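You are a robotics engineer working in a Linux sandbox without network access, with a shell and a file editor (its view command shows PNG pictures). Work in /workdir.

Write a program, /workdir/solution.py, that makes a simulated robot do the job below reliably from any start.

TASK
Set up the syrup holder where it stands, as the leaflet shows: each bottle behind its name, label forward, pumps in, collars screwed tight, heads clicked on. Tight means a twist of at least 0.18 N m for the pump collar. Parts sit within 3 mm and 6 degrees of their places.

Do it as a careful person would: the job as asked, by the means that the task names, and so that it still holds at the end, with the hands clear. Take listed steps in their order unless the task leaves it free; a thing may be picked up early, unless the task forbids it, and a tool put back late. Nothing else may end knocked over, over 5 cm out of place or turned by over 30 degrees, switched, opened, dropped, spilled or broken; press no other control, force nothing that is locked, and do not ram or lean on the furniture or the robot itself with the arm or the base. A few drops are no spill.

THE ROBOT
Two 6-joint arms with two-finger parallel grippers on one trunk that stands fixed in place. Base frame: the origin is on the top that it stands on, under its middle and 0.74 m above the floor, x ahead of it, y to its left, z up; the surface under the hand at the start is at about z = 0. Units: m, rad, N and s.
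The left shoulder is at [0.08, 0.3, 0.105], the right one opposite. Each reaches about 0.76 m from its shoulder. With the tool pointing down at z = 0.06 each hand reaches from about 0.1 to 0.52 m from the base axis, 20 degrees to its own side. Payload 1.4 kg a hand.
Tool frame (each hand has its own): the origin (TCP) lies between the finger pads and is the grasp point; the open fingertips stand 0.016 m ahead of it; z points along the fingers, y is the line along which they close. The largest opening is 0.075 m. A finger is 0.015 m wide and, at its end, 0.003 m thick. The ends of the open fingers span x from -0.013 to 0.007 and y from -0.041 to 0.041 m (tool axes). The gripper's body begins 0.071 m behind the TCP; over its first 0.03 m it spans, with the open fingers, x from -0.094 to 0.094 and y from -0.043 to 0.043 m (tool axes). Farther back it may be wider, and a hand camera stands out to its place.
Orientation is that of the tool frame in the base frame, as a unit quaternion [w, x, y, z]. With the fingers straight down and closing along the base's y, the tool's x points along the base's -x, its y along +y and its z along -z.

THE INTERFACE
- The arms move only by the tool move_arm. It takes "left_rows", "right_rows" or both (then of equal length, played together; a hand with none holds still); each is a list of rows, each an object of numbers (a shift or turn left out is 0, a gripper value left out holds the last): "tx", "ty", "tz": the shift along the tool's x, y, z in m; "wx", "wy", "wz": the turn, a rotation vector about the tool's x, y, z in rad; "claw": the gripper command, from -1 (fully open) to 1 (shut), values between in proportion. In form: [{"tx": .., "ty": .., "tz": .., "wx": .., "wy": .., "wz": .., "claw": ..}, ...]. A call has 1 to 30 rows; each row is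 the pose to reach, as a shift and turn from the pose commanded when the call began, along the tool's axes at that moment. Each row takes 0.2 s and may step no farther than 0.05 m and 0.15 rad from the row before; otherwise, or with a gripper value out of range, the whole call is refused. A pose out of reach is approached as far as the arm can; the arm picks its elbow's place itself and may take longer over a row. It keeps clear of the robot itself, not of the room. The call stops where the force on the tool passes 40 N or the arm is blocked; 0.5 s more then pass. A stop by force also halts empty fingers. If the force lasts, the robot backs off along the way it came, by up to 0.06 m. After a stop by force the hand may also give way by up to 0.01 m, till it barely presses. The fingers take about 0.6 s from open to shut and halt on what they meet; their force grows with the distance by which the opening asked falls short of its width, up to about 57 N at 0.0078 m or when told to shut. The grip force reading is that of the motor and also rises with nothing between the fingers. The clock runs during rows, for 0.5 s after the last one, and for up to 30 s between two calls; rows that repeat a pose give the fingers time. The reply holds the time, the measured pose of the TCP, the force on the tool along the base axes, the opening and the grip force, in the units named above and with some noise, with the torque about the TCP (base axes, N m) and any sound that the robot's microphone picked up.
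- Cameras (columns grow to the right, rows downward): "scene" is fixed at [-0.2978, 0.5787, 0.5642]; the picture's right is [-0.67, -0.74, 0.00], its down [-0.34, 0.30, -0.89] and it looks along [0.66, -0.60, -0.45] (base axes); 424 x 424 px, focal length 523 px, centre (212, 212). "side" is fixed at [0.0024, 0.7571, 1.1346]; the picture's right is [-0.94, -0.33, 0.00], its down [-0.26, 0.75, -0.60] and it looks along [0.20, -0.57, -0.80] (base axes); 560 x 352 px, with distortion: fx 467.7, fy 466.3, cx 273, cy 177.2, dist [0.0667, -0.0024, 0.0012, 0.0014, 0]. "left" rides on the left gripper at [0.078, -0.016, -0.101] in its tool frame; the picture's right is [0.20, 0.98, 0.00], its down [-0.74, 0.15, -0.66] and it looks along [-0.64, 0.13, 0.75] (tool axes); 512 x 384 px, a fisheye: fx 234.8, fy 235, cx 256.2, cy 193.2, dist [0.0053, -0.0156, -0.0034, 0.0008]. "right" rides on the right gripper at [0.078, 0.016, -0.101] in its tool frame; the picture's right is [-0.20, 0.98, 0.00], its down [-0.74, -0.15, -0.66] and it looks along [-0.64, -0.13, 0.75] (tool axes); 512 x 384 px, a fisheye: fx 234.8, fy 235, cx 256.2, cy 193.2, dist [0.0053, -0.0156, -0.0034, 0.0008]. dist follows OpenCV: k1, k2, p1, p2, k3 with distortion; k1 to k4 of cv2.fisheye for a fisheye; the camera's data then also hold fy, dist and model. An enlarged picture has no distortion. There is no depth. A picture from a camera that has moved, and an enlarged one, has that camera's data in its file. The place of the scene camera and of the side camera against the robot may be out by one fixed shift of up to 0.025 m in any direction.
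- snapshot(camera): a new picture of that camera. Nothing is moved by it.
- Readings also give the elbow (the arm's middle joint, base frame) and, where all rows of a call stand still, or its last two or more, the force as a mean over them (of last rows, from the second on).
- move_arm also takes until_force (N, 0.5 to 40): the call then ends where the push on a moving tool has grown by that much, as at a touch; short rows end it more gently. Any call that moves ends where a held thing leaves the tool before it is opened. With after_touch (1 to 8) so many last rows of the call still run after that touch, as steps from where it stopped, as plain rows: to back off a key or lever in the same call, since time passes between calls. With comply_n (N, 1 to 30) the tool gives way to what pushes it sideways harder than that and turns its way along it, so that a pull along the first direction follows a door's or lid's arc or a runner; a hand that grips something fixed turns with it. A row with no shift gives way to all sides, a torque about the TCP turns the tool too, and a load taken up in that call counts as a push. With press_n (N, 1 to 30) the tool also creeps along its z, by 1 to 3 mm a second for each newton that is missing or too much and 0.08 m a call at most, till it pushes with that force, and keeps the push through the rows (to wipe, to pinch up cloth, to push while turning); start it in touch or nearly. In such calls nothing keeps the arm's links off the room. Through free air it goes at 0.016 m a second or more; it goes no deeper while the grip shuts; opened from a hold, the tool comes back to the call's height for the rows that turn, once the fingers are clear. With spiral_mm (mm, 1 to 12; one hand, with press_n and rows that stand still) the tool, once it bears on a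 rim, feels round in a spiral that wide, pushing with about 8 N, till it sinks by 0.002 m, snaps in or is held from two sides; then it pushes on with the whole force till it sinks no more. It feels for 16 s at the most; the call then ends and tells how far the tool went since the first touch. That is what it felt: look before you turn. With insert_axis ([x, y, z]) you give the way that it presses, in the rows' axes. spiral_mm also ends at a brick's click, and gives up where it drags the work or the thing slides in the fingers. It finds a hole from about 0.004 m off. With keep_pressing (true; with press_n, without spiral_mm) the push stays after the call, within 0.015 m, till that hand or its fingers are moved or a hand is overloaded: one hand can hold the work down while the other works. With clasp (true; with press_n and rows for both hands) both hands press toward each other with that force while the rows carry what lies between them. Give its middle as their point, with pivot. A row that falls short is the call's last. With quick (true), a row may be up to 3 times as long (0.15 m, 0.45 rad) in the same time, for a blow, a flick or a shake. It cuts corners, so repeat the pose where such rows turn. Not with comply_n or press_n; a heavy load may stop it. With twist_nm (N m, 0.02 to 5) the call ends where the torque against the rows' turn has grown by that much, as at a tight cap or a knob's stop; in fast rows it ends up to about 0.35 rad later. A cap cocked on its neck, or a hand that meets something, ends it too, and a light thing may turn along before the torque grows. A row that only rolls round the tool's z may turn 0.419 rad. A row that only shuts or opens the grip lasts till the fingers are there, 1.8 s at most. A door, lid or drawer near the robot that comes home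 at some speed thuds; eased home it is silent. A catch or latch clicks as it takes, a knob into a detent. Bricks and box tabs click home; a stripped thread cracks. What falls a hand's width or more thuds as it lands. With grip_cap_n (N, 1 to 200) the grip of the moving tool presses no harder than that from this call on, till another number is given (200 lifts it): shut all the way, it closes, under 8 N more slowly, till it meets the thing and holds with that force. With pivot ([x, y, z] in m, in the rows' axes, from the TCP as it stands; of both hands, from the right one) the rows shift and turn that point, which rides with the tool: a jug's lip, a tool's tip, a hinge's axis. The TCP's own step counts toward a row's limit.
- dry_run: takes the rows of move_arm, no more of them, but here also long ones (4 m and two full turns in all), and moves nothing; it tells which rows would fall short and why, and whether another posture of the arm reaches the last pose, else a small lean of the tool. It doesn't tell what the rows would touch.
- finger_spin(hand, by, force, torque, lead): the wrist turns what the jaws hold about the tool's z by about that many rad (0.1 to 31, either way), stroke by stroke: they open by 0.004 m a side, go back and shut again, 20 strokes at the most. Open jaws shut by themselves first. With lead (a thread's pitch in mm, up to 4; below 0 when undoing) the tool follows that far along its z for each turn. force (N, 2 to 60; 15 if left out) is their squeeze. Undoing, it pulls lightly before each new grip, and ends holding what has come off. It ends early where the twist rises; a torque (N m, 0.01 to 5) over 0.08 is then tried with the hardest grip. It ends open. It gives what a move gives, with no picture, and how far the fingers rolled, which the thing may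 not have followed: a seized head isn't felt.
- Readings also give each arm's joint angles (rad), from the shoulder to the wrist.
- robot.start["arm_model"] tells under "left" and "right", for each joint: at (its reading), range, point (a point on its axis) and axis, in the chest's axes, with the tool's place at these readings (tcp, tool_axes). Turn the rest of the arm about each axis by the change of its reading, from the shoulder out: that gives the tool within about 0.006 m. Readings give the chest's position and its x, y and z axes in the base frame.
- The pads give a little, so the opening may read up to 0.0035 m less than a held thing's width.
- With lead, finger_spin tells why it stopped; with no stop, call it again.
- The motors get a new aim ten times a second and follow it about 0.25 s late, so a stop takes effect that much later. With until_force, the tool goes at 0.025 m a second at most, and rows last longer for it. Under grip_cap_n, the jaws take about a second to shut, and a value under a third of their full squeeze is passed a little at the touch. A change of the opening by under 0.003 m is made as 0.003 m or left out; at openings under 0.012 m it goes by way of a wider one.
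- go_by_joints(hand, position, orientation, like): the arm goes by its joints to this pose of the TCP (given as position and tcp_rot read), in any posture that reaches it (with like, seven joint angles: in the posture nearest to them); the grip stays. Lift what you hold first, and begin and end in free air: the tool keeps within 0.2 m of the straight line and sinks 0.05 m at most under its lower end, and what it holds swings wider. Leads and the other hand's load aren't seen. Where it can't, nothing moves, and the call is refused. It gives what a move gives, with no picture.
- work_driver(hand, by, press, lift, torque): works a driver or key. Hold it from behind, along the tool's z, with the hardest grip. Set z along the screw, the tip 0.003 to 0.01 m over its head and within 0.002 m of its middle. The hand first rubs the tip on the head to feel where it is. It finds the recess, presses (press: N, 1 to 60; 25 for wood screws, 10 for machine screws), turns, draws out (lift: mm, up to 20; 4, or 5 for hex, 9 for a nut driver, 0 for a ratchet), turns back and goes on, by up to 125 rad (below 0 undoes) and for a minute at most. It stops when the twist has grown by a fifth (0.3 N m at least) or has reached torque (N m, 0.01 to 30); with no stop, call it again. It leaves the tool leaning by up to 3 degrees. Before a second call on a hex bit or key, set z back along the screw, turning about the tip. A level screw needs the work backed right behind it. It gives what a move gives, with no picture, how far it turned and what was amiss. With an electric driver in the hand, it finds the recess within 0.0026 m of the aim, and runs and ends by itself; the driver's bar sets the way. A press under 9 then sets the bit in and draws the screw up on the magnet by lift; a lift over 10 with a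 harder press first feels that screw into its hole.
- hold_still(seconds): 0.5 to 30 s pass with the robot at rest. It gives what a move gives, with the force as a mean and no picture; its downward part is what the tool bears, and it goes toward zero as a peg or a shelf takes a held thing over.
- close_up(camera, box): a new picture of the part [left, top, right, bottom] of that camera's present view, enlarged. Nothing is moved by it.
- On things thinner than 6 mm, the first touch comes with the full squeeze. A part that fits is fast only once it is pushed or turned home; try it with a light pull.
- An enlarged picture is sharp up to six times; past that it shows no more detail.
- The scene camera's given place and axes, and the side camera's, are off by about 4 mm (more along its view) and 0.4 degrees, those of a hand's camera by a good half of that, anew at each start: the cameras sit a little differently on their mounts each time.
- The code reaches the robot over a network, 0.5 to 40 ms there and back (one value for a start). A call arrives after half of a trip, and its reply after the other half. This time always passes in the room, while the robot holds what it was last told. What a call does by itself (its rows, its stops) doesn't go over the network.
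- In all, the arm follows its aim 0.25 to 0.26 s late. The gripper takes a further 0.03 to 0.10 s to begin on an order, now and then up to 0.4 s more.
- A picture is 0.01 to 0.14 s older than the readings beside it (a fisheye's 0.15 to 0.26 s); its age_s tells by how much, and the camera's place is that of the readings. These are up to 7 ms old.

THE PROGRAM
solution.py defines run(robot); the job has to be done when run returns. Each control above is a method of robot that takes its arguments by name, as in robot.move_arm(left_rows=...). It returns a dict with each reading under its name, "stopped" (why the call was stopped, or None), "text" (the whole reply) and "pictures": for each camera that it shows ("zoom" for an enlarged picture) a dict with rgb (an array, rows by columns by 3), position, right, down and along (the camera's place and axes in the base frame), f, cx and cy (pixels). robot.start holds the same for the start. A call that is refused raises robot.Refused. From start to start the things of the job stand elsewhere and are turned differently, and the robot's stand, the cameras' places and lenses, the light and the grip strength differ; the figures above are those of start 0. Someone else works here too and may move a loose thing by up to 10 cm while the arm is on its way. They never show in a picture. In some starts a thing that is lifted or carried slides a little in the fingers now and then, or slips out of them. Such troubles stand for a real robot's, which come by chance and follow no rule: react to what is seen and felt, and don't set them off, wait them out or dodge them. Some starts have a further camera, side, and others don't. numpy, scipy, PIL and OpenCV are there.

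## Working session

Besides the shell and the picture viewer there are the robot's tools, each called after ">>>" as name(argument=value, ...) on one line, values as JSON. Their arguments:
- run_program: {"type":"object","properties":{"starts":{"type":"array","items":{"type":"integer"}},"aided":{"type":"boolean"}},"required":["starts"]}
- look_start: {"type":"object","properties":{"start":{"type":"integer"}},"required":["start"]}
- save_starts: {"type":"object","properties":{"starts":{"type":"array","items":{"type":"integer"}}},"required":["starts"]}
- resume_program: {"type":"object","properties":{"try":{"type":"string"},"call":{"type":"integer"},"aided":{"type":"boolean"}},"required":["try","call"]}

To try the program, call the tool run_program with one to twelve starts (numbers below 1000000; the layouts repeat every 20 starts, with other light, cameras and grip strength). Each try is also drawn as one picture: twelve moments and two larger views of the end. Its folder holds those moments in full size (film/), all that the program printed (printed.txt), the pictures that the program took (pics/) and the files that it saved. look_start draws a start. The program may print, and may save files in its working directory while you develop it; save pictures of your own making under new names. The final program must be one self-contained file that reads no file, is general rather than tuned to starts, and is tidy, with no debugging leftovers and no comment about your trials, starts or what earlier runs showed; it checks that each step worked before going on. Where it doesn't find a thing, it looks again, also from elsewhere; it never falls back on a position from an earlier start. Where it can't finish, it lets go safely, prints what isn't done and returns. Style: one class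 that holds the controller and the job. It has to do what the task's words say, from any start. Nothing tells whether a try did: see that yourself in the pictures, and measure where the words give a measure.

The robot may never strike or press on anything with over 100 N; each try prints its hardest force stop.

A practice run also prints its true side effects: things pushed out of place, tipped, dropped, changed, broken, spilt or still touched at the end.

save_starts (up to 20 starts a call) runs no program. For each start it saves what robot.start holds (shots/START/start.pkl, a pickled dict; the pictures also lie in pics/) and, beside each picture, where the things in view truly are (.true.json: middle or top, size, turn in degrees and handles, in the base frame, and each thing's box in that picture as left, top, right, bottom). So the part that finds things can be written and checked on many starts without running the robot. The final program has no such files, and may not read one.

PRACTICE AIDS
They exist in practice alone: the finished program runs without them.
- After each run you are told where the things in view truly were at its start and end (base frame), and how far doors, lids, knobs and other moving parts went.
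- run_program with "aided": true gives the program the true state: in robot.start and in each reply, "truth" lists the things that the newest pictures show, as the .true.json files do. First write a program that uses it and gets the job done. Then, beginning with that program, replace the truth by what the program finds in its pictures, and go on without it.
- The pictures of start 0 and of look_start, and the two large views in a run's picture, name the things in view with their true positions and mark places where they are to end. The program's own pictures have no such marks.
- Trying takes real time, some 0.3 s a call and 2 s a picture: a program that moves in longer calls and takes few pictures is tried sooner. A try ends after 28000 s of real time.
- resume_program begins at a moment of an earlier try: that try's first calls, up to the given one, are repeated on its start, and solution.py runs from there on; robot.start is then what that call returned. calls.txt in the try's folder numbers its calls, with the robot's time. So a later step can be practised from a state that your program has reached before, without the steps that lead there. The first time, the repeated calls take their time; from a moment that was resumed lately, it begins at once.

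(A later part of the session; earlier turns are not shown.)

```bash
cd /workdir/dev; wc -l syrup.py; sed -n 1,420p syrup.py
```

```text
1612 syrup.py
"""Sets up the syrup holder: bottles in, pumps in, collars tight, heads on."""
import itertools
from types import SimpleNamespace as Record

import cv2
import numpy as np
from scipy.ndimage import gaussian_filter1d
from scipy.spatial import ConvexHull, cKDTree
from scipy.spatial.transform import Rotation

MM, DEG = 0.001, np.pi / 180
X, Y, Z = np.eye(3)
OTHER = {"left": "right", "right": "left"}
SIDE = {"left": 1, "right": -1}


# ---------------------------------------------------------------- poses

def frame(position=(0, 0, 0), turn=(0, 0, 0)):
    """4 x 4 poses from positions and rotation vectors."""
    position, turn = np.broadcast_arrays(np.array(position, float), np.array(turn, float))
    pose = np.tile(np.eye(4), position.shape[:-1] + (1, 1))
    pose[..., :3, :3] = Rotation.from_rotvec(turn.reshape(-1, 3).copy()).as_matrix().reshape(pose[..., :3, :3].shape)
    pose[..., :3, 3] = position
    return pose


def about(axis, angle):
    return frame(turn=np.multiply.outer(angle, axis))


def rotvec(pose):
    return Rotation.from_matrix(pose[..., :3, :3].reshape(-1, 3, 3)).as_rotvec().reshape(pose.shape[:-2] + (3,))


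def inverse(pose):
    return np.linalg.inv(pose)


def carried(pose, points):
    """The points of a body that has this pose (or each of these poses)."""
    return points @ np.swapaxes(pose[..., :3, :3], -1, -2) + pose[..., None, :3, 3]


def nudged(pose, step):
    """Shifts a pose by step[:3] and turns it about its own origin by step[3:]."""
    step = np.asarray(step, float)
    moved = frame(turn=step[..., 3:]) @ pose
    moved[..., :3, 3] = pose[..., :3, 3] + step[..., :3]
    return moved


def between(start, end):
    """The step that nudges start to end."""
    return np.concatenate([end[..., :3, 3] - start[..., :3, 3], rotvec(end @ inverse(start))], -1)


def raised(pose, height):
    return frame(np.multiply.outer(height, Z)) @ pose


def backed(pose, distance):
    return pose @ frame(np.multiply.outer(distance, -Z))


def leaning(position, azimuth, tilt, roll=0.0):
    """A tool pose whose fingers point down, leaning toward the azimuth; without roll they close level."""
    return frame(position) @ about(Z, azimuth) @ about(X, roll) @ about(Y, np.pi - np.asarray(tilt))


def cross(a, b):
    return a[..., (1, 2, 0)] * b[..., (2, 0, 1)] - a[..., (2, 0, 1)] * b[..., (1, 2, 0)]


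def twists(pose, axes):
    """World twists (6 x 6) of shifts along these axes and of turns about them through the pose's origin."""
    twist = np.zeros((6, 6))
    twist[:3, :3] = twist[3:, 3:] = axes
    twist[:3, 3:] = cross(pose[:3, 3], axes.T).T
    return twist


def grid(xs, ys):
    return np.array([(x, y, 0) for y in ys for x in xs])


def unit(vectors):
    return vectors / np.sqrt(dot(vectors, vectors) + 1e-24)[..., None]


def dot(a, b):
    return np.einsum("...i,...i", a, b)


# ---------------------------------------------------------------- the arms

JOINT_AXES = (Z, Y, Y, Y, X, Z)
LINKS = np.array([(0.02, 0, 0), (0, 0, 0.264), (0, 0, 0.2523), (0, 0, 0.074), (0, 0, 0), (0.044, 0, 0.1663)])
JOINT_RANGE = np.array([(-2.0, -0.75, 0.2, -1.296, -1.4, -2.059), (2.0, 1.9, 2.6, 1.776, 1.4, 2.059)])
USUAL_JOINTS = np.array([0, 0.1, 1.3, 1.3, 0, 0])
JOINT_LAG = 0.15 * DEG  # by which friction keeps a joint behind its command
JOINT_STIFFNESS = np.array([80, 85, 70, 20, 14, 10])
LINK_MASSES = np.array([0, 1.0, 0.9, 0.6, 0, 0.5])
# How far an arm may be from its readings: zero, play, sag and scale of each joint,
# then the foot's pose, the tool's pose, and a rest that changes with the posture.
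ARM_DOUBT = np.r_[[1.8 * DEG] * 6, [0.25 * DEG] * 6, [0.2 * DEG] * 6, [0.3 * DEG] * 6, [3 * MM] * 3, [0.8 * DEG] * 3,
                  [2 * MM] * 3, [1 * DEG] * 3, [0.8 * MM] * 3, [0.2 * DEG] * 3]


def chain(foot, joints):
    """The frame at the end of each link; the last one is the tool."""
    frames = [foot]
    for k, (axis, link) in enumerate(zip(JOINT_AXES, LINKS)):
        frames.append(frames[-1] @ about(axis, joints[..., k]) @ frame(link))
    return np.stack(frames[1:], -3)


def joints_for(foot, tool):
    """Joint angles for tool poses; out of reach, the elbow comes out straight."""
    tool = inverse(foot) @ tool
    wrist = tool[..., :3, 3] - tool[..., :3, :3] @ LINKS[5]
    swing = np.arctan2(wrist[..., 1], wrist[..., 0])
    local = about(Z, -swing) @ tool
    pitch = np.arctan2(local[..., 0, 2], local[..., 2, 2]) % (2 * np.pi)
    out = np.hypot(wrist[..., 0], wrist[..., 1]) - LINKS[0, 0] - LINKS[3, 2] * np.sin(pitch)
    up = wrist[..., 2] - LINKS[3, 2] * np.cos(pitch)
    upper, fore = LINKS[1:3, 2]
    elbow = np.arccos(np.clip((out ** 2 + up ** 2 - upper ** 2 - fore ** 2) / (2 * upper * fore), -1, 1))
    shoulder = np.arctan2(out, up) - np.arctan2(fore * np.sin(elbow), upper + fore * np.cos(elbow))
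    return np.stack([swing, shoulder, elbow, pitch - shoulder - elbow, -np.arcsin(np.clip(local[..., 1, 2], -1, 1)),
                     np.arctan2(local[..., 1, 0], local[..., 1, 1])], -1)


def slack(joints):
    """The least angle by which any joint is inside its range. A nearly straight elbow has little reach to give."""
    inside = np.minimum(joints - JOINT_RANGE[0], JOINT_RANGE[1] - joints)
    bend = joints[..., 2] - JOINT_RANGE[0, 2]
    return np.minimum(inside.min(-1), np.maximum(bend / 3, bend - 0.14))


# ---------------------------------------------------------------- shapes
# A shape is a list of convex solids. A tint weighs log red, green and blue so that
# the sum is greater inside the solid's outline than outside; ANY takes any contrast.

DARK, LIGHT, ANY = (-0.33, -0.33, -0.33), (0.33, 0.33, 0.33), (0, 0, 0)
GREY, YELLOW = (-0.7, 0.1, 0.9), (0.6, 0.4, -1.0)
# Log red and log blue over green of each syrup, against grey; its name is printed in the same hue.
FLAVOURS = {"vanilla": (0.09, -0.21), "caramel": (0.11, -0.035), "mint": (-0.14, -0.15)}


def marks(a, b, face, back, outward, tint):
    """Sample points of an edge: place, direction, the two faces' normals, the way out, the tint."""
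    length = np.linalg.norm(b - a)
    count = max(1, round(length / np.clip(length / 12, 3 * MM, 12 * MM)))
    return np.array([[a + (b - a) * (k + 0.5) / count, (b - a) / length, face, back, outward, tint]
                     for k in range(count)], float)


def solid(corners, tint=None, opaque=True):
    """A convex solid from its corners in mm; with a tint, its outline is looked for."""
    corners = np.array(corners, float) * MM
    hull = ConvexHull(corners)
    normals, edges, skin = hull.equations[:, :3], [np.zeros((0, 6, 3))], []
    radius = np.linalg.norm(corners - corners.mean(0), axis=1).max()
    for i, triangle in enumerate(hull.simplices):
        a, b, c = corners[triangle]
        n = int(np.ceil(max(map(np.linalg.norm, (b - a, c - b, a - c))) / max(8 * MM, radius / 4)))
        skin += [a + (b - a) * u / n + (c - a) * v / n for u in range(n + 1) for v in range(n + 1 - u)]
        for k, j in enumerate(hull.neighbors[i]):
            if tint and j > i and normals[i] @ normals[j] < 0.999:
                edges.append(marks(*corners[np.delete(triangle, k)], normals[i], normals[j],
                                   normals[i] + normals[j], tint))
    return Record(planes=np.unique(hull.equations.round(6), axis=0), corners=corners, edges=np.concatenate(edges),
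                  middle=corners.mean(0), radius=radius, skin=np.array(skin), tint=tint, opaque=opaque)


def patch(corners, normal, tint):
    """A flat, convex patch of colour that shows from one side."""
    corners = np.array(corners, float) * MM
    edges = [marks(a, b, normal, 0 * normal, unit(a + b - 2 * corners.mean(0)), tint)
             for a, b in zip(corners, np.roll(corners, 1, 0))]
    return Record(planes=None, edges=np.concatenate(edges), tint=tint)


def rim(corners, tint):
    """The near edges of a level face, where it meets the sides below it."""
    edges = patch(corners, Z, tint).edges
    edges[:, 3] = -unit(cross(edges[:, 1], Z) * dot(cross(edges[:, 1], Z), edges[:, 4])[:, None])
    return Record(planes=None, edges=edges)


def ring(radius, z, half=0):
    """Corners of a level circle, or of a square with corners of that radius."""
    angles = (np.arange(24) + 0.5) * np.pi / 12
    way = np.c_[np.cos(angles), np.sin(angles)]
    return np.c_[1.004 * radius * way + max(half - radius, 0) * np.sign(way), np.full(24, z)]


def lathed(*stations):
    return np.vstack([ring(*station) for station in stations])


def block(xs, ys, zs):
    return [(x, y, z) for x in xs for y in ys for z in zs]


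def plate(x, ys, zs):
    return [(x, ys[0], zs[0]), (x, ys[1], zs[0]), (x, ys[1], zs[1]), (x, ys[0], zs[1])]


def shape(*parts):
    solids = [part for part in parts if part.planes is not None]
    skin = np.vstack([part.corners for part in solids] + [part.skin for part in solids])
    cells = np.where(np.arange(len(skin)) < sum(len(part.corners) for part in solids), 4 * MM, 8 * MM)
    _, sparse = np.unique(np.c_[np.round(skin / cells[:, None]), cells], axis=0, return_index=True)
    return Record(solids=solids, edges=np.concatenate([part.edges for part in parts]), skin=skin[sparse])


POCKETS = (75 * MM, 0.0, -75 * MM)
BOARD_TOP, POCKET_FLOOR, HOLDER_TOP, BOTTLE_TOP = 8 * MM, 8 * MM, 34 * MM, 130 * MM
COLLAR_SEAT, THREAD_LENGTH, THREAD_TURN = 118.5 * MM, 7 * MM, 720 * DEG
STEM_TOP, HEAD_DEPTH = 41 * MM, 12 * MM
TIGHT = 0.3  # N m; the job asks for 0.18, and the torque is only roughly known
RACK_HOLES = [(90 * MM, y * MM, 126 * MM) for y in (-62, -127, -192)]
BOARD = shape(solid(block((-145, 145), (-230, 230), (-8, 0)), opaque=False),
              patch([(-145, -230, 0), (145, -230, 0), (145, 230, 0), (-145, 230, 0)], Z, GREY))
RACK = shape(solid(block((68, 112), (-224, -30), (118, 126))), solid(block((68, 112), (-224, -216), (0, 118))),
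             solid(block((68, 112), (-38, -30), (0, 118))))
LEAFLET_ROOM = shape(solid(block((160, 400), (-700, -90), (-8, 280)), opaque=False))
SHOULDERS = shape(*[solid(lathed((104, 0), (104, 186)) + (80, side * 300, 0)) for side in (1, -1)])  # for the cameras
ROOM = shape(*[solid(lathed((64, 0), (64, 160)) + (80, side * 300, 0), opaque=False) for side in (1, -1)],
             *[solid(block((-100, 700), (side * 520, side * 900), (0, 200)), opaque=False) for side in (1, -1)],
             solid(lathed((70, 0), (70, 700)), opaque=False))
HOLDER = shape(solid(block((-36, 36), (-113, 113), (4, 34)), DARK),
               *[patch(ring(0, 34.4, 27.5)[::6] + (0, y / MM, 0), Z, DARK) for y in POCKETS],
               *[patch(plate(-36.4, (y / MM - 31.4, y / MM + 31.4), (12, 29.6)), -X, LIGHT) for y in POCKETS])
LABEL = patch(plate(-26.4, (-20, 20), (41, 80.9)), -X, LIGHT)
BOTTLE = shape(solid(lathed((5, 2, 24.3), (5, 96, 24.3)), ANY), rim(ring(5, 96, 24.3), LIGHT),
               solid(lathed((6, 0, 26), (6, 96, 26), (10, 102, 23.5), (13.7, 112)), opaque=False),
               solid(lathed((13.7, 112), (13.7, 130)), opaque=False))
LABELLED_BOTTLE = Record(solids=BOTTLE.solids, skin=BOTTLE.skin, edges=np.concatenate([BOTTLE.edges, LABEL.edges]))
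PUMP = shape(solid(lathed((3, -121), (3, -46)), ANY), solid(lathed((3, -46), (7.4, -40), (7.4, 0)), ANY),
             solid(lathed((13.6, 0), (13.6, 2.7)), ANY), solid(lathed((7.9, 2.7), (7.9, 19.5), (6.3, 21)), DARK),
             solid(lathed((4.5, 21), (4.5, 41)), ANY), patch(ring(4.2, 41.1), Z, LIGHT))
COLLAR = shape(solid(lathed((18.3, 0), (18.3, 14), (17.6, 18)), YELLOW), patch(ring(8.7, 18.1), Z, DARK))
HEAD = shape(solid(lathed((12, 0), (12, 11)), DARK), solid(lathed((14, 11.5), (14, 19.5), (12.3, 22)), DARK),
             solid([(x, y, z + 17) for x in (-13, -39) for y, z, _ in ring(3.4, 0)[::2]], DARK),
             solid([(x + 0.85 * u, y, z - 0.53 * u) for x, z in ((-37, 16.5), (-41.7, 9.3))
                    for u, y, _ in ring(3.4, 0)[::2]], DARK))
# Sections of a finger from its tip: z, the x of its back, the y of its inner and outer face.
FINGER_SECTIONS = ((16, -4.6, 0, 2.8), (-11, -28, 0.8, 7.6), (-34, -49, 2.3, 17))
FINGERS = {side: shape(*[solid([(x, side * y, z) for z, back, *ys in pair for x in (7, back) for y in ys], DARK)
                         for pair in zip(FINGER_SECTIONS, FINGER_SECTIONS[1:])],
                       solid(np.multiply(block((7, -94), (5, 25), (-62, -52)) + block((7, -49), (3, 17), (-34,))
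                                         + [(-94, 7, -40), (-94, 22, -40), (-33, 5, -13)], (1, side, 1))))
           for side in (1, -1)}
PALM = shape(solid(block((-94, 8), (-55, 55), (-88, -56))), solid(lathed((31, -88), (31, -200)) - (44, 0, 0)))
CAMERA = shape(solid(block((-13, 13), (-13, 13), (-26, -1))))
STALK = shape(solid(block((-20, -19), (-7, 7), (-135, -118)) + block((82, 83), (-20, 20), (-120, -106)), opaque=False))
FOREARM = MM * lathed(*[(40, z) for z in range(-280, 41, 40)])[::3]
PINCH = frame((-2 * MM, 0, 11 * MM))  # the point between the pads that goes on a thing's axis
# For each kind: the radius where it is held and the height of that place; the tool's tilts and the best of them;
# how far off its turn may be when first found; what arriving turned is worth; its play in its seat (mm and degrees);
# and the stages in which it goes there (mm): the height over the seat, the point of its axis that leads,
# and how well that has to be lined up.
GRIPS = {"bottle": Record(radius=13.7 * MM, height=122 * MM, tilts=np.arange(-6, 43, 8), tilt=26, turn=15, turned=0,
                          play=(1, 1, 0.2, 0.1, 0.1, 2), stages=((34, 0, 1), (14, 0, 9)), lift=46 * MM, mass=0.35),
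         "pump": Record(radius=7.9 * MM, height=16.5 * MM, tilts=np.arange(30, 49, 6), tilt=39, turn=0, turned=1,
                        play=(0.8, 0.8, 0.3, 0.5, 0.5, 0), lift=133 * MM, mass=0,
                        stages=((128, -121, 3), (105, 0, 30), (52, -40, 1.5), (14, 0, 1))),
         "collar": Record(radius=18.3 * MM, height=11.5 * MM, tilts=np.arange(-16, 34, 7), tilt=19, turn=0, turned=1,
                          play=(0.7, 0.7, 1.5, 2, 2, 0), stages=((43, 0, 1.5), (11, 3, 0.7)), lift=57 * MM, mass=0),
         "head": Record(radius=14 * MM, height=15 * MM, tilts=np.arange(-9, 48, 7), tilt=19, turn=15, turned=0.4,
                        play=(1, 1, 0.5, 0.5, 0.5, 3), stages=((5, 0, 1.2),), lift=18 * MM, mass=0)}
AZIMUTHS = np.arange(36) * 10 * DEG
STANDOFF = 40 * MM  # from which the fingers go straight toward a thing
BERTH = 40 * MM  # the least room between the two arms
EMPTY, COLLAR_OPENING, WIDEST = 3 * MM, 49 * MM, 75 * MM  # openings of the fingers
# Where the left hand sees the table, and where it rests (x, y, z, azimuth, tilt); the right hand's are mirrored.
VIEWPOINTS = ((0.21, 0.22, 0.225, -45, 28), (0.34, 0.25, 0.225, -55, 30), (0.225, 0.10, 0.235, -20, 34))
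REST = (0.27, 0.33, 0.225, -20, 36)


def moved(edges, pose):
    return np.hstack([carried(pose, edges[:, :1]), edges[:, 1:5] @ pose[:3, :3].T, edges[:, 5:]])


def showing(edges, eye):
    """Which edge points lie on an outline as seen from the eye (or each eye), in the shape's frame."""
    front = eye @ edges[:, 2].T - dot(edges[:, 2], edges[:, 0])
    back = eye @ edges[:, 3].T - dot(edges[:, 3], edges[:, 0])
    grazing = 0.2 * np.linalg.norm(eye - edges[:, 0].mean(0), axis=-1, keepdims=True) * ~edges[:, 3].any(1)
    return (front > grazing) != (back > 0)


def pierces(part, starts, ends, margins):
    """Which segments, given in the solid's frame, pass within their margins of it."""
    a, b = (points @ part.planes[:, :3].T + part.planes[:, 3] - margins[:, None] for points in (starts, ends))
    crossing = a / np.where(a == b, 1e-12, a - b)
    enters = np.where(a > 0, np.where(b > 0, 2, crossing), 0).max(1)
    return enters < np.where((a <= 0) & (b > 0), crossing, 1).min(1)


def gaps(points, things):
    """For each row of points, the least distance to any of these things, up to 0.05 m."""
    least = np.full(len(points), 0.05)
    low, high = points.min(1) - 0.05, points.max(1) + 0.05
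    for thing in things:
        for part in thing.shape.solids:
            corners = carried(thing.world, part.corners)
            rows = np.nonzero(((corners.max(0) > low) & (corners.min(0) < high)).all(1))[0]
            near = (points[rows] > corners.min(0) - 0.05) & (points[rows] < corners.max(0) + 0.05)
            which, k = np.nonzero(near.all(2))
            local = carried(inverse(thing.world), points[rows[which], k])
            np.minimum.at(least, rows[which], (local @ part.planes[:, :3].T + part.planes[:, 3]).max(1))
    return least


# ---------------------------------------------------------------- pictures

def pixels(view, points):
    """Where points in the camera's frame show; pixel centres lie at whole numbers."""
    x, y, z = np.moveaxis(points, -1, 0)
    if view.fisheye is None:
        scale = 1 / np.maximum(z, 1e-3)
    else:
        radius = np.hypot(x, y) + 1e-9
        angle = np.minimum(np.arctan2(radius, z), 1.5)
        scale = angle * np.polyval(np.array([*view.fisheye[::-1], 1], angle.dtype), angle * angle) / radius
    return np.stack([x * scale, y * scale], -1) * view.focal + view.centre


def framed(view, at, border=4):
    size = np.array(view.image.shape[1::-1])
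    inside = ((at > border) & (at < size - border)).all(-1)
    if view.fisheye is not None:
        inside &= dot(at - size / 2, at - size / 2) < (size[0] / 2 - border - 4) ** 2
    return inside


def colours(view, at):
    """Log colours at these pixels."""
    flat = np.resize(np.clip(at, -9, 999).astype(np.float32), (at.size // 1024 + 1, 512, 2))
    found = cv2.remap(view.image, flat, None, cv2.INTER_LINEAR, borderMode=cv2.BORDER_REPLICATE)
    return found.reshape(-1, 3)[:at.size // 2].reshape(at.shape[:-1] + (3,))


def hues(colour):
    return colour[..., ::2] - colour[..., 1:2]


def tinted(change, tint):
    """How strongly a change of log colour is the one that the tint expects."""
    return np.where(tint.any(-1), dot(change, tint), np.abs(change).mean(-1))


def nearest_edges(view, at, normal, tint, window):
    """Offset along each normal of the best edge within its window, and that edge's strength."""
    reach = int(window.max()) + 4
    steps = np.arange(-reach, reach + 1.0)
    line = at[:, None] + steps[:, None] * normal[:, None]
    aside = normal[:, None, ::-1] * (1.5, -1.5)
    profile = (colours(view, line - aside) + colours(view, line) + colours(view, line + aside)) / 3
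    slope = tinted(-gaussian_filter1d(profile, 0.9, axis=1, order=1, mode="nearest"), tint[:, None])
    before, peak, after = slope[:, :-2], slope[:, 1:-1], slope[:, 2:]
    offset = steps[1:-1] + np.clip(0.5 * (before - after) / np.minimum(before - 2 * peak + after, -1e-9), -1, 1)
    valid = (peak > before) & (peak >= after) & (abs(offset) < window[:, None]) & framed(view, line[:, 1:-1], 1)
    best = np.argmax(valid * np.maximum(peak, 0) ** 0.7 * np.exp(-(offset / window[:, None]) ** 2), axis=1)
    rows = np.arange(len(at))
    return offset[rows, best], (peak * valid)[rows, best]


def contrast(view, edges, poses, reach):
    """For each pose of a shape, the mean contrast across its outline, and the share of that which is in sight."""
    local = inverse(view.pose) @ poses
    which, k = np.nonzero(showing(edges, inverse(local)[:, :3, 3]))
    vectors = np.dstack([edges[:, (0, 1, 4)], np.tile((1, 0, 0), (len(edges), 1))]).reshape(-1, 4)
    turned = np.float32(local[:, :3] @ vectors.T)
    point, along, outward = np.moveaxis(turned.reshape(len(poses), 3, -1, 3)[which, :, k], -1, 0)
    across = unit(cross(along, point))
    across *= float(reach) * np.sign(dot(across, outward))[:, None]
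    inner, outer = pixels(view, point - across), pixels(view, point + across)
    seen = framed(view, inner) & framed(view, outer)
    seen[seen] = ~view.covered[tuple(outer[seen].astype(int).T[::-1])]
    change = colours(view, inner[seen]) - colours(view, outer[seen])
    value = np.tanh(tinted(change, edges[k[seen], 5]) / 0.4) - 0.05
    sums = [np.bincount(which[seen], weights, len(poses)) for weights in (value, None)]
    return sums / (np.bincount(which, None, len(poses)) + 3)


class SyrupStation:
    """The controller and the job.

    One Kalman filter holds the errors of both arms, the mounts of the hand cameras and the poses of
    all parts, each relative to what it stands on, sits in or is held by. Outlines in the hand cameras'
    pictures correct it, and all moves are planned for where the fingers truly are.
    """

    def __init__(self, robot):
        self.robot = robot
        self.random = np.random.default_rng(0)
        self.cov = np.zeros((0, 0))
        self.things, self.arms = [], {}
        start = robot.start
        for hand in OTHER:
            points = np.array(start["arm_model"][hand]["point"]) + start["chest position"]
            self.arms[hand] = Record(hand=hand, foot=frame((*points[0, :2], points[1, 2])), joints=USUAL_JOINTS,
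                                     play=np.zeros(6), load=0.0, error=0 * ARM_DOUBT, at=self.slots(ARM_DOUBT),
                                     parent=None, held=None, aim=None, shelf=None, fingers={})
        self.note(start)
        for hand, arm in self.arms.items():
            picture = start["pictures"][hand]
            axes = Rotation.from_matrix(np.transpose([picture[key] for key in ("right", "down", "along")]))
            mount = inverse(arm.read) @ frame(picture["position"], axes.as_rotvec())
            arm.camera = self.add("camera", CAMERA, arm, mount, (2.5, 2.5, 2.5, 0.25, 0.25, 0.25))
            arm.fingers = {side: self.add("finger", FINGERS[side], arm) for side in FINGERS}
            arm.parts = [arm.camera, self.add("palm", PALM, arm), self.add("stalk", STALK, arm), *arm.fingers.values()]
        self.add("room", ROOM, None)
        self.board = self.add("board", BOARD, None, frame((0.33, 0, BOARD_TOP)), (50, 70, 1, 0.1, 0.1, 8))
        self.holder = self.add("holder", HOLDER, self.board, np.eye(4), (50, 50, 0.3, 0.1, 0.1, 5))
```

```bash
cd /workdir/dev; sed -n 420,800p syrup.py
```

```text
        self.holder = self.add("holder", HOLDER, self.board, np.eye(4), (50, 50, 0.3, 0.1, 0.1, 5))
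        self.rack = self.add("rack", RACK, self.board)
        self.add("rack", LEAFLET_ROOM, self.board)
        self.pumps = [self.add("pump", PUMP, self.rack, frame(hole), GRIPS["pump"].play) for hole in RACK_HOLES]
        self.bottles, self.collars, self.heads = ([self.add(kind, form, self.board) for _ in POCKETS] for kind, form
                                                  in (("bottle", BOTTLE), ("collar", COLLAR), ("head", HEAD)))
        for bottle, flavour in zip(self.bottles, FLAVOURS):
            bottle.name, bottle.faces = flavour, np.zeros(4)
        for thing in self.things:
            thing.lost = self.standing(thing) and thing is not self.holder
        self.names = np.zeros((3, 3))
        self.places = [Record(y=y, bottle=None, pump=None, collar=None, head=None, turned=0.0, done=0) for y in POCKETS]
        self.troubles, self.disturbed, self.tried, self.berth = 0, False, [], BERTH

    # ------------------------------------------------------------ the filter

    def slots(self, doubt):
        size = len(self.cov)
        self.cov = np.pad(self.cov, (0, len(doubt)))
        self.cov[size:, size:] = np.diag(doubt ** 2)
        return slice(size, len(self.cov))

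    def add(self, kind, form, parent, pose=np.eye(4), doubt=(0,) * 6):
        thing = Record(at=self.slots(np.zeros(6)), kind=kind, name=kind, shape=form, match=0.0, seen=0, lost=False)
        self.things.append(thing)
        self.attach(thing, parent, pose, doubt)
        return thing

    def attach(self, thing, parent, pose, doubt):
        """Gives a thing a new pose in a parent's frame, known within the doubt (mm and degrees)."""
        thing.parent, thing.pose, thing.home = parent, pose, (pose, doubt)
        self.cov[thing.at] = self.cov[:, thing.at] = 0
        self.loosen(thing, doubt)
        self.update()

    def loosen(self, thing, doubt):
        """Adds doubt (mm and degrees) to a thing's pose, or to the changing rest of an arm's error."""
        last, spread = slice(thing.at.stop - 6, thing.at.stop), np.diag(np.repeat((MM, DEG), 3) * doubt)
        if any(thing is arm.held for arm in self.arms.values()):  # it turns about where it is held
            spread = twists(frame(PINCH[:3, 3] - thing.pose[:3, 3]), np.eye(3)) @ spread
        self.cov[last, last] += spread @ spread.T

    def unsettle(self, thing):
        """Allows that a thing has shifted: in a seat to anywhere within its play, elsewhere by a little."""
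        if thing.parent is self.board:
            self.loosen(thing, (4, 4, 0, 0, 0, GRIPS[thing.kind].turn))
        elif self.standing(thing):
            self.attach(thing, thing.parent, *thing.home)
        else:
            self.hold(thing.parent, thing, (3, 0.4, 3, 1.5, 6, 1.5))

    def hold(self, arm, thing, doubt):
        """Puts a thing into a hand's frame, squared up by the flat pads; taken askew, it mostly stays so."""
        place = frame(GRIPS[thing.kind].height * Z)
        pinch = inverse(arm.world) @ thing.world @ place
        askew = abs(pinch[1, 2]) > 8 * DEG
        pinch = nudged(pinch, np.r_[-pinch[1, 3] * Y, cross(Y, pinch[:3, 2]) * pinch[1, 2] * (not askew)])
        self.attach(thing, arm, pinch @ inverse(place), np.hypot(doubt, askew * np.array([0, 0, 0, 4, 0, 4])))

    def observe(self, thing, pose, doubt):
        """Corrects the filter by a thing's place and turn on its parent, measured within the doubt."""
        rows = thing.at.start + np.array([0, 1, 5])
        gain = self.cov[:, rows] @ np.linalg.inv(self.cov[np.ix_(rows, rows)] + np.diag(doubt) ** 2)
        self.cov -= gain @ self.cov[rows]
        self.shift(gain @ between(thing.pose, pose)[[0, 1, 5]])

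    def joint_terms(self, arm, joints, play):
        """What the zero, play, sag and scale of each joint are multiplied by."""
        frames = chain(arm.foot, joints)
        ends = frames[..., :3, 3]
        pivots = ends - np.einsum("...kij,kj->...ki", frames[..., :3, :3], LINKS)
        axes = np.einsum("...kij,kj->...ki", frames[..., :3, :3], JOINT_AXES)
        weights = 9.8 * np.triu(np.ones((6, 6))) * (LINK_MASSES + arm.load * np.eye(6)[5])
        torque = dot(cross(weights @ ends - weights.sum(1)[:, None] * pivots, -Z), axes)
        return np.stack(np.broadcast_arrays(1.0, play, torque, joints - USUAL_JOINTS), -2)

    def update(self):
        """Works out each world pose, and the twist that it makes when the filter's state changes."""
        for arm in self.arms.values():
            terms = self.joint_terms(arm, arm.joints, arm.play)
            at_foot, at_tool, rest = arm.error[24:].reshape(3, 6)
            foot = nudged(arm.foot, at_foot)
            frames = chain(foot, arm.joints + (terms * arm.error[:24].reshape(4, 6)).sum(0))
            arm.world = nudged(frames[-1] @ frame(at_tool[:3], at_tool[3:]), rest)
            axes = np.einsum("kij,kj->ki", frames[:, :3, :3], JOINT_AXES)
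            joints = np.hstack([cross(np.vstack([foot[:3, 3], frames[:-1, :3, 3]]), axes), axes]).T
            arm.moves = np.zeros((6, len(self.cov)))
            arm.moves[:, arm.at] = np.hstack([joints * term for term in terms] + [
                twists(foot, np.eye(3)), twists(arm.world, arm.world[:3, :3]), twists(arm.world, np.eye(3))])
            for side, finger in arm.fingers.items():
                finger.pose = frame(side * arm.width / 2 * Y)
        for thing in sorted(self.things, key=lambda thing: len(self.lineage(thing))):
            base = thing.parent.world if thing.parent else np.eye(4)
            thing.world = base @ thing.pose
            thing.moves = thing.parent.moves.copy() if thing.parent else np.zeros((6, len(self.cov)))
            thing.moves[:, thing.at] = twists(thing.world, base[:3, :3])

    def lineage(self, thing):
        return [thing] + self.lineage(thing.parent) if thing else []

    def shift(self, step):
        for arm in self.arms.values():
            arm.error = arm.error + step[arm.at]
        for thing in self.things:
            thing.pose = nudged(thing.pose, step[thing.at])
        self.update()

    def note(self, reply):
        """Takes in a reply's readings. What was known of an arm's rest error fades as it moves."""
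        self.reply = reply
        for hand, arm in self.arms.items():
            w, *xyz = reply[hand + "_tcp_rot"]
            arm.read = frame(reply[hand + "_position"], Rotation.from_quat([*xyz, w]).as_rotvec())
            arm.width = reply[hand + "_gripper_width"]
            joints = joints_for(arm.foot, arm.read)
            kept = np.exp(-np.linalg.norm(joints - arm.joints) / 0.4)
            rest = slice(arm.at.stop - 6, arm.at.stop)
            self.cov[rest] *= kept
            self.cov[:, rest] *= kept
            self.cov[rest, rest] += (1 - kept ** 2) * np.diag(ARM_DOUBT[-6:] ** 2)
            arm.error[-6:] *= kept
            arm.joints = joints
        self.update()

    # ------------------------------------------------------------ seeing

    def picture(self, arm, target=None, radius=0.05):
        """A whole picture of a hand's camera, or a close-up of a ball round the target."""
        if target is None:
            taken = self.robot.snapshot(camera=arm.hand)["pictures"][arm.hand]
        else:
            point = carried(inverse(arm.camera.world), target[None])[0]
            half = np.clip(arm.lens.focal[0] * radius / np.linalg.norm(point), 45, 100)
            size = np.array(arm.lens.image.shape[1::-1])
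            middle = np.clip(pixels(arm.lens, point), half + 2, size - half - 2)
            box = [int(side) for side in (*(middle - half), *(middle + half))]
            taken = self.robot.close_up(camera=arm.hand, box=box)["pictures"]["zoom"]
        view = Record(arm=arm, pose=arm.camera.world, fisheye=taken["dist"] if target is None else None,
                      focal=np.array([taken["f"], taken.get("fy", taken["f"])]),
                      centre=np.array([taken["cx"], taken["cy"]]) - 0.5,
                      image=cv2.GaussianBlur(np.log(taken["rgb"].astype(np.float32) + 20), (0, 0), 0.6))
        covered = np.zeros(view.image.shape[:2], np.uint8)
        for thing in (arm.parts[1], *arm.fingers.values()):
            for part in thing.shape.solids:
                points = carried(inverse(view.pose) @ thing.world, part.skin)
                at = pixels(view, points[points[:, 2] > 0.01])
                if len(at):
                    cv2.fillConvexPoly(covered, cv2.convexHull(np.int32(at)), 1)
        view.covered = cv2.dilate(covered, np.ones((7, 7))) > 0
        if target is None:
            arm.lens = view
        return view

    def outline(self, view, things):
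        """The edge points of these things that should show in a view: their owners and their data."""
        eye, owners, edges = view.pose[:3, 3], [], []
        for number, thing in enumerate(things):
            own = moved(thing.shape.edges, thing.world)
            visible = showing(own, eye) & framed(view, pixels(view, carried(inverse(view.pose), own[:, 0])))
            owners.append(np.full(visible.sum(), number))
            edges.append(thing.shape.edges[visible])
        owners, edges = np.concatenate(owners), np.concatenate(edges)
        points = carried(np.array([thing.world for thing in things])[owners], edges[:, :1])[:, 0]
        way = unit(eye - points)
        hidden, dark = np.zeros(len(points), bool), (edges[:, 5] == DARK).all(1)
        for thing in self.things:
            own = owners == (things.index(thing) if thing in things else -1)
            for part in thing.shape.solids:
                if part.opaque and not thing.lost and thing is not view.arm.camera:
                    middle = carried(thing.world, part.middle[None])[0] - eye
                    k = np.nonzero(middle @ middle - (way @ middle) ** 2 < (part.radius + 2 * MM) ** 2)[0]
                    if len(k):  # a dark outline also vanishes before something dark
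                        offsets = np.where(dark[k] & (part.tint == DARK), -0.15, np.where(own[k], 0, 4 * MM))
                        local = carried(inverse(thing.world), np.vstack([points[k] + way[k] * offsets[:, None], eye]))
                        hidden[k] |= pierces(part, local[:-1], local[-1:], np.where(own[k], -0.3, 1.5) * MM)
        return owners[~hidden], edges[~hidden]

    def sightings(self, view, things, owners, edges, widest):
        """Finds the edge points in a view: their offsets in pixels, and how these follow the filter's state."""
        to_camera = inverse(view.pose)
        worlds = np.array([thing.world for thing in things])[owners]
        points = carried(worlds, edges[:, :1])[:, 0]
        at = pixels(view, carried(to_camera, points))
        slope = (pixels(view, carried(to_camera, points[:, None] + 1e-5 * np.eye(3))) - at[:, None]) / 1e-5
        along, outward = np.einsum("nij,naj->ani", worlds[:, :3, :3], edges[:, (1, 4)])
        normal = unit(np.einsum("ni,nij->nj", along, slope))[:, ::-1] * (1, -1)
        gain = np.einsum("nij,nj->ni", slope, normal)
        sign = np.sign(dot(gain, outward))[:, None]
        normal, gain = normal * sign, gain * sign
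        moves = np.array([thing.moves - view.arm.camera.moves for thing in things])
        rows = np.einsum("ni,nik->nk", np.hstack([gain, cross(points, gain)]), moves[owners])
        noise = np.hypot(0.4, 0.2 * MM * np.linalg.norm(gain, axis=1))
        window = np.maximum(np.minimum(3 * np.sqrt(dot(rows @ self.cov, rows)), widest), 0) + 3 * noise
        offset, strength = nearest_edges(view, at, normal, edges[:, 5], window)
        weight = np.clip((strength - 0.012) / 0.03, 0, 1) / noise ** 2
        weight *= np.minimum(1, 25 / np.maximum(np.bincount(owners, strength > 0.02), 1))[owners]
        return Record(owners=owners, rows=rows, offset=offset, weight=weight, noise=noise, window=window, at=at,
                      normal=normal, strength=strength)

    def fit(self, view, things, start=None, widest=25, least=0.0):
        """Corrects the filter by the things' outlines, unless less than the least share of them matches."""
        size = len(self.cov)
        prior = np.pad(self.cov, (0, len(things)))
        prior[size:, size:] = 0.5 ** 2 * np.eye(len(things))  # each outline may show swollen or shrunk
        total = np.pad(np.zeros(size) if start is None else start, (0, len(things)))
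        self.shift(total)
        for stage in range(5):
            view.pose = view.arm.camera.world
            if stage % 2 == 0:
                owners, edges = self.outline(view, things)
            if not len(owners):
                break
            seen = self.sightings(view, things, owners, edges, widest * 0.45 ** stage)
            rows = np.hstack([seen.rows, np.eye(len(things))[owners]])
            wanted = seen.offset + seen.rows @ total[:size]
            before, spread = total, prior @ rows.T
            for scale in (0.8, 0.55, 0.4):
                weight = seen.weight / (1 + ((wanted - rows @ total) / (scale * seen.window + seen.noise)) ** 2) ** 2
                system = np.eye(len(prior)) + spread @ (weight[:, None] * rows)
                total = np.linalg.solve(system, spread @ (weight * wanted))
            self.shift(total - before)
        matched = np.zeros(0, bool)
        if len(owners):
            matched = (seen.strength > 0.02) & (abs(wanted - rows @ total) < 2.5 * seen.noise)
            view.found, view.matched = seen, matched
        for number, thing in enumerate(things):
            thing.seen = np.sum(owners == number)
            thing.match = matched[owners == number].sum() / max(thing.seen, 1)
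        view.share = matched.sum() / max(len(matched), 1)
        if view.share > least:
            after = np.linalg.solve(system, prior)[:size, :size]
            self.cov = (after + after.T) / 2
        else:
            self.shift(-total)
        view.pose = view.arm.camera.world
        return view.share > least

    def likeness(self, views, edges, poses, reach, points=100):
        """How well a shape's outline fits at each pose, in the views that have it in sight."""
        stride = showing(edges, carried(inverse(poses[0]), views[0].pose[None, :3, 3])[0]).sum() / points
        edges = edges[np.arange(len(edges)) * 0.618 % 1 * stride < 1]
        total, sight = sum(contrast(view, edges, poses, reach) for view in views)
        return total / (0.6 * sight + 0.4 * len(views))

    def refine(self, views, edges, pose, spread, reach, draws=300):
        """The best pose near a given one. The spread turns unit random numbers into nudges."""
        best, scatter = np.zeros((1, spread.shape[1])), 1.3 * np.eye(spread.shape[1])
        for stage in range(7):
            count = draws * (3 if stage == 0 else 1)
            tried = np.vstack([best, np.resize(best, (count, len(scatter)))
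                               + self.random.standard_normal((count, len(scatter))) @ scatter.T])
            scores = self.likeness(views, edges, nudged(pose, tried @ spread.T), max(reach * 0.62 ** stage, 2.5 * MM))
            best = tried[np.argsort(0.004 * dot(tried, tried) - scores)[:draws // 12]]
            scatter = np.linalg.cholesky(0.5 * np.cov(best.T) + 0.1 * scatter @ scatter.T)
        return best[0], scores.max()

    def guess(self, view, things):
        """A step of the filter's state that lays the things' outlines on a view, however unsure the first one is."""
        view.pose, first = view.arm.camera.world, things[0]
        follows = np.linalg.solve(twists(first.world, np.eye(3)), first.moves - view.arm.camera.moves)
        spread = np.linalg.cholesky(follows @ self.cov @ follows.T + 1e-12 * np.eye(6))
        edges = np.concatenate([moved(thing.shape.edges, inverse(first.world) @ thing.world) for thing in things])
        edges = edges[framed(view, pixels(view, carried(inverse(view.pose) @ first.world, edges[:, 0])), -80)]
        reach = np.clip(np.linalg.norm(spread[:3]), 4 * MM, 20 * MM)
        best, _ = self.refine([view], edges, first.world, spread, reach, round(40 * reach / MM))
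        return self.cov @ follows.T @ np.linalg.solve(spread.T, best)

    def look(self, arm, target=None, radius=0.06):
        """Takes a picture and corrects the filter by all that shows in it."""
        view, other = self.picture(arm, target, radius), self.arms[OTHER[arm.hand]]
        self.fit(view, list(arm.fingers.values()), least=0.4)
        for thing in self.things:
            thing.seen = thing.match = 0
            if thing.parent is self.board and thing.kind != "rack":
                self.loosen(thing, (0.1, 0.1, 0.03, 0.01, 0.01, 0.1))
        known = [thing for thing in self.things if len(thing.shape.edges) and not thing.lost
                 and (thing.kind != "finger" or thing.parent is other and other.held)]
        sure = [thing for thing in known if thing is self.board or self.doubt(thing) < 2.5 * MM]
        view.good = bool(sure) and self.align(view, sure)
        for thing in known:
            if thing not in sure:
                view.good |= self.rematch(view, thing)
            elif target is not None and thing.kind in GRIPS and thing is not other.held:
                points, match = (15, 0.75) if thing is arm.held else (40, 0.65)
                if thing.seen > points and thing.match < match:
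                    self.rematch(view, thing, shifted=True)
            if view.good and thing.parent is self.board and thing.seen > 35 and thing.match < 0.2:
                self.disturbed = True
        view.anchor = self.holder if self.board.lost else self.board
        view.local = inverse(view.anchor.world) @ view.pose
        if view.good and target is not None:
            self.read_names(view)
            for bottle in self.bottles:
                self.read_label(view, bottle)
        return view

    def align(self, view, things):
        """Fits a view; if that matches poorly, also on the idea that the arm is farther off than was thought."""
        if self.fit(view, things, least=0.62):
            return True
        share, cov, beyond = view.share, self.cov.copy(), [thing for thing in things if thing is not view.arm.held]
        if sum(thing.seen for thing in beyond) > 40:
            self.loosen(view.arm, (3, 3, 3, 1, 1, 1))
            if self.fit(view, things, self.guess(view, beyond), widest=8, least=max(share + 0.08, 0.4)):
                return True
            self.cov = cov
        return self.fit(view, things, least=0.45)

    def doubt(self, thing):
        return np.sqrt(abs(np.diag(self.cov)[thing.at][:3]).max())

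    def rematch(self, view, thing, shifted=False):
        """Searches for a thing near its place, and keeps what is found if that matches better."""
        before = self.cov.copy(), thing.pose, thing.match
        if shifted:
            self.unsettle(thing)
        if len(self.outline(view, [thing])[0]) > 15 and self.fit(
                view, [thing], self.guess(view, [thing]), widest=8, least=max(thing.match + 0.1, 0.45)):
            return True
        self.cov, thing.pose, thing.match = before
        self.update()
        return False

    def standing(self, thing):
        return self.lineage(thing)[-1] is self.board

    def read_names(self, view):
        """Gathers the hue of the print on each of the holder's name plates."""
        eye = carried(inverse(self.holder.world), view.pose[None, :3, 3])[0]
        spots = np.array([[(-36.4 * MM, y + u, z) for u in np.linspace(-0.026, 0.026, 40) for z in (0.019, 0.022)]
                          for y in POCKETS])
        at = pixels(view, carried(inverse(view.pose) @ self.holder.world, spots))
        if framed(view, at).all() and unit(eye - spots[1, 0])[0] < -0.15 and self.holder.match > 0.6:
            self.names += hues(colours(view, at)).mean(1) @ unit(np.array(list(FLAVOURS.values()))).T

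    def read_label(self, view, bottle):
        """Gathers for each face of a bottle whether the top and the bottom of the label's white field show on it."""
        if bottle.lost or bottle.seen < 25 or bottle.match < 0.4 or bottle.shape is LABELLED_BOTTLE:
            return
        spots = MM * np.array([[(-26.4, y, z) for y in range(-16, 17, 2)] for z in (78, 44, 84, 38)])
        for face in range(4):
            ghost = Record(at=None, shape=LABEL, world=bottle.world @ about(Z, face * np.pi / 2))
            if len(self.outline(view, [ghost])[0]) > 0.5 * len(LABEL.edges):
                blue = colours(view, pixels(view, carried(inverse(view.pose) @ ghost.world, spots)))[..., 2]
                bottle.faces[face] += np.median(blue[:2] - blue[2:], axis=1).min().clip(0, 0.3) - 0.05

    def face_labels(self):
        """Turns each bottle's frame to the face on which its label is, or is likeliest to be."""
        for bottle in self.bottles:
            face = np.argmax(bottle.faces)
            bottle.pose, bottle.faces = bottle.pose @ about(Z, face * np.pi / 2), np.roll(bottle.faces, -face)
            bottle.shape = LABELLED_BOTTLE if bottle.faces[0] > 0.12 else BOTTLE
        self.update()

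    def painted(self, view, flavour):
        """A view in which only what has this syrup's colour is light."""
        spots = grid(np.linspace(-0.14, 0.14, 15), np.linspace(-0.22, 0.22, 21))
        at = pixels(view, carried(inverse(view.pose) @ self.board.world, spots))
        grey = np.median(hues(colours(view, at))[framed(view, at)], axis=0)
        off = (cv2.GaussianBlur(hues(view.image), (0, 0), 1) - grey - FLAVOURS[flavour]) / (0.05, 0.08)
        return Record(**{**vars(view), "image": np.dstack([np.exp(-dot(off, off)).astype(np.float32)] * 3)})

    def find(self, thing, views):
        """Searches the views for the board, or for a loose thing on or beside it."""
        for view in views:
            view.pose = view.anchor.world @ view.local
        spots = grid(np.arange(-0.24, 0.24, 0.008), np.arange(-0.34, 0.34, 0.008))
        edges, coarse_views = thing.shape.edges, views
        if thing is self.board:
            poses, turns, coarse = self.holder.world @ frame(spots[::3] / 1.5), np.arange(-20, 21, 4), edges
        else:
            spots[:, 2] = -BOARD_TOP * (abs(spots[:, :2]) > (0.145, 0.23)).any(1)
            poses, turns = self.board.world @ frame(spots), np.arange(0, 360, 10)
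            others = [other for other in self.obstacles(thing) if other is not self.board]
            poses = poses[gaps(raised(poses, 16 * MM)[:, None, :3, 3], others) > GRIPS[thing.kind].radius - 3 * MM]
            coarse = np.concatenate([part.edges for part in thing.shape.solids[:2]])
        if thing.kind == "bottle":
            coarse_views, coarse[:, 5] = [self.painted(view, thing.name) for view in views], LIGHT
        scores = self.likeness(coarse_views, coarse, poses, 7 * MM, 120 if thing is self.board else 24)
        poses = poses[np.argmax(scores)] @ about(Z, turns * DEG)
        pose = poses[np.argmax(self.likeness(views, edges, poses, 4 * MM))]
```

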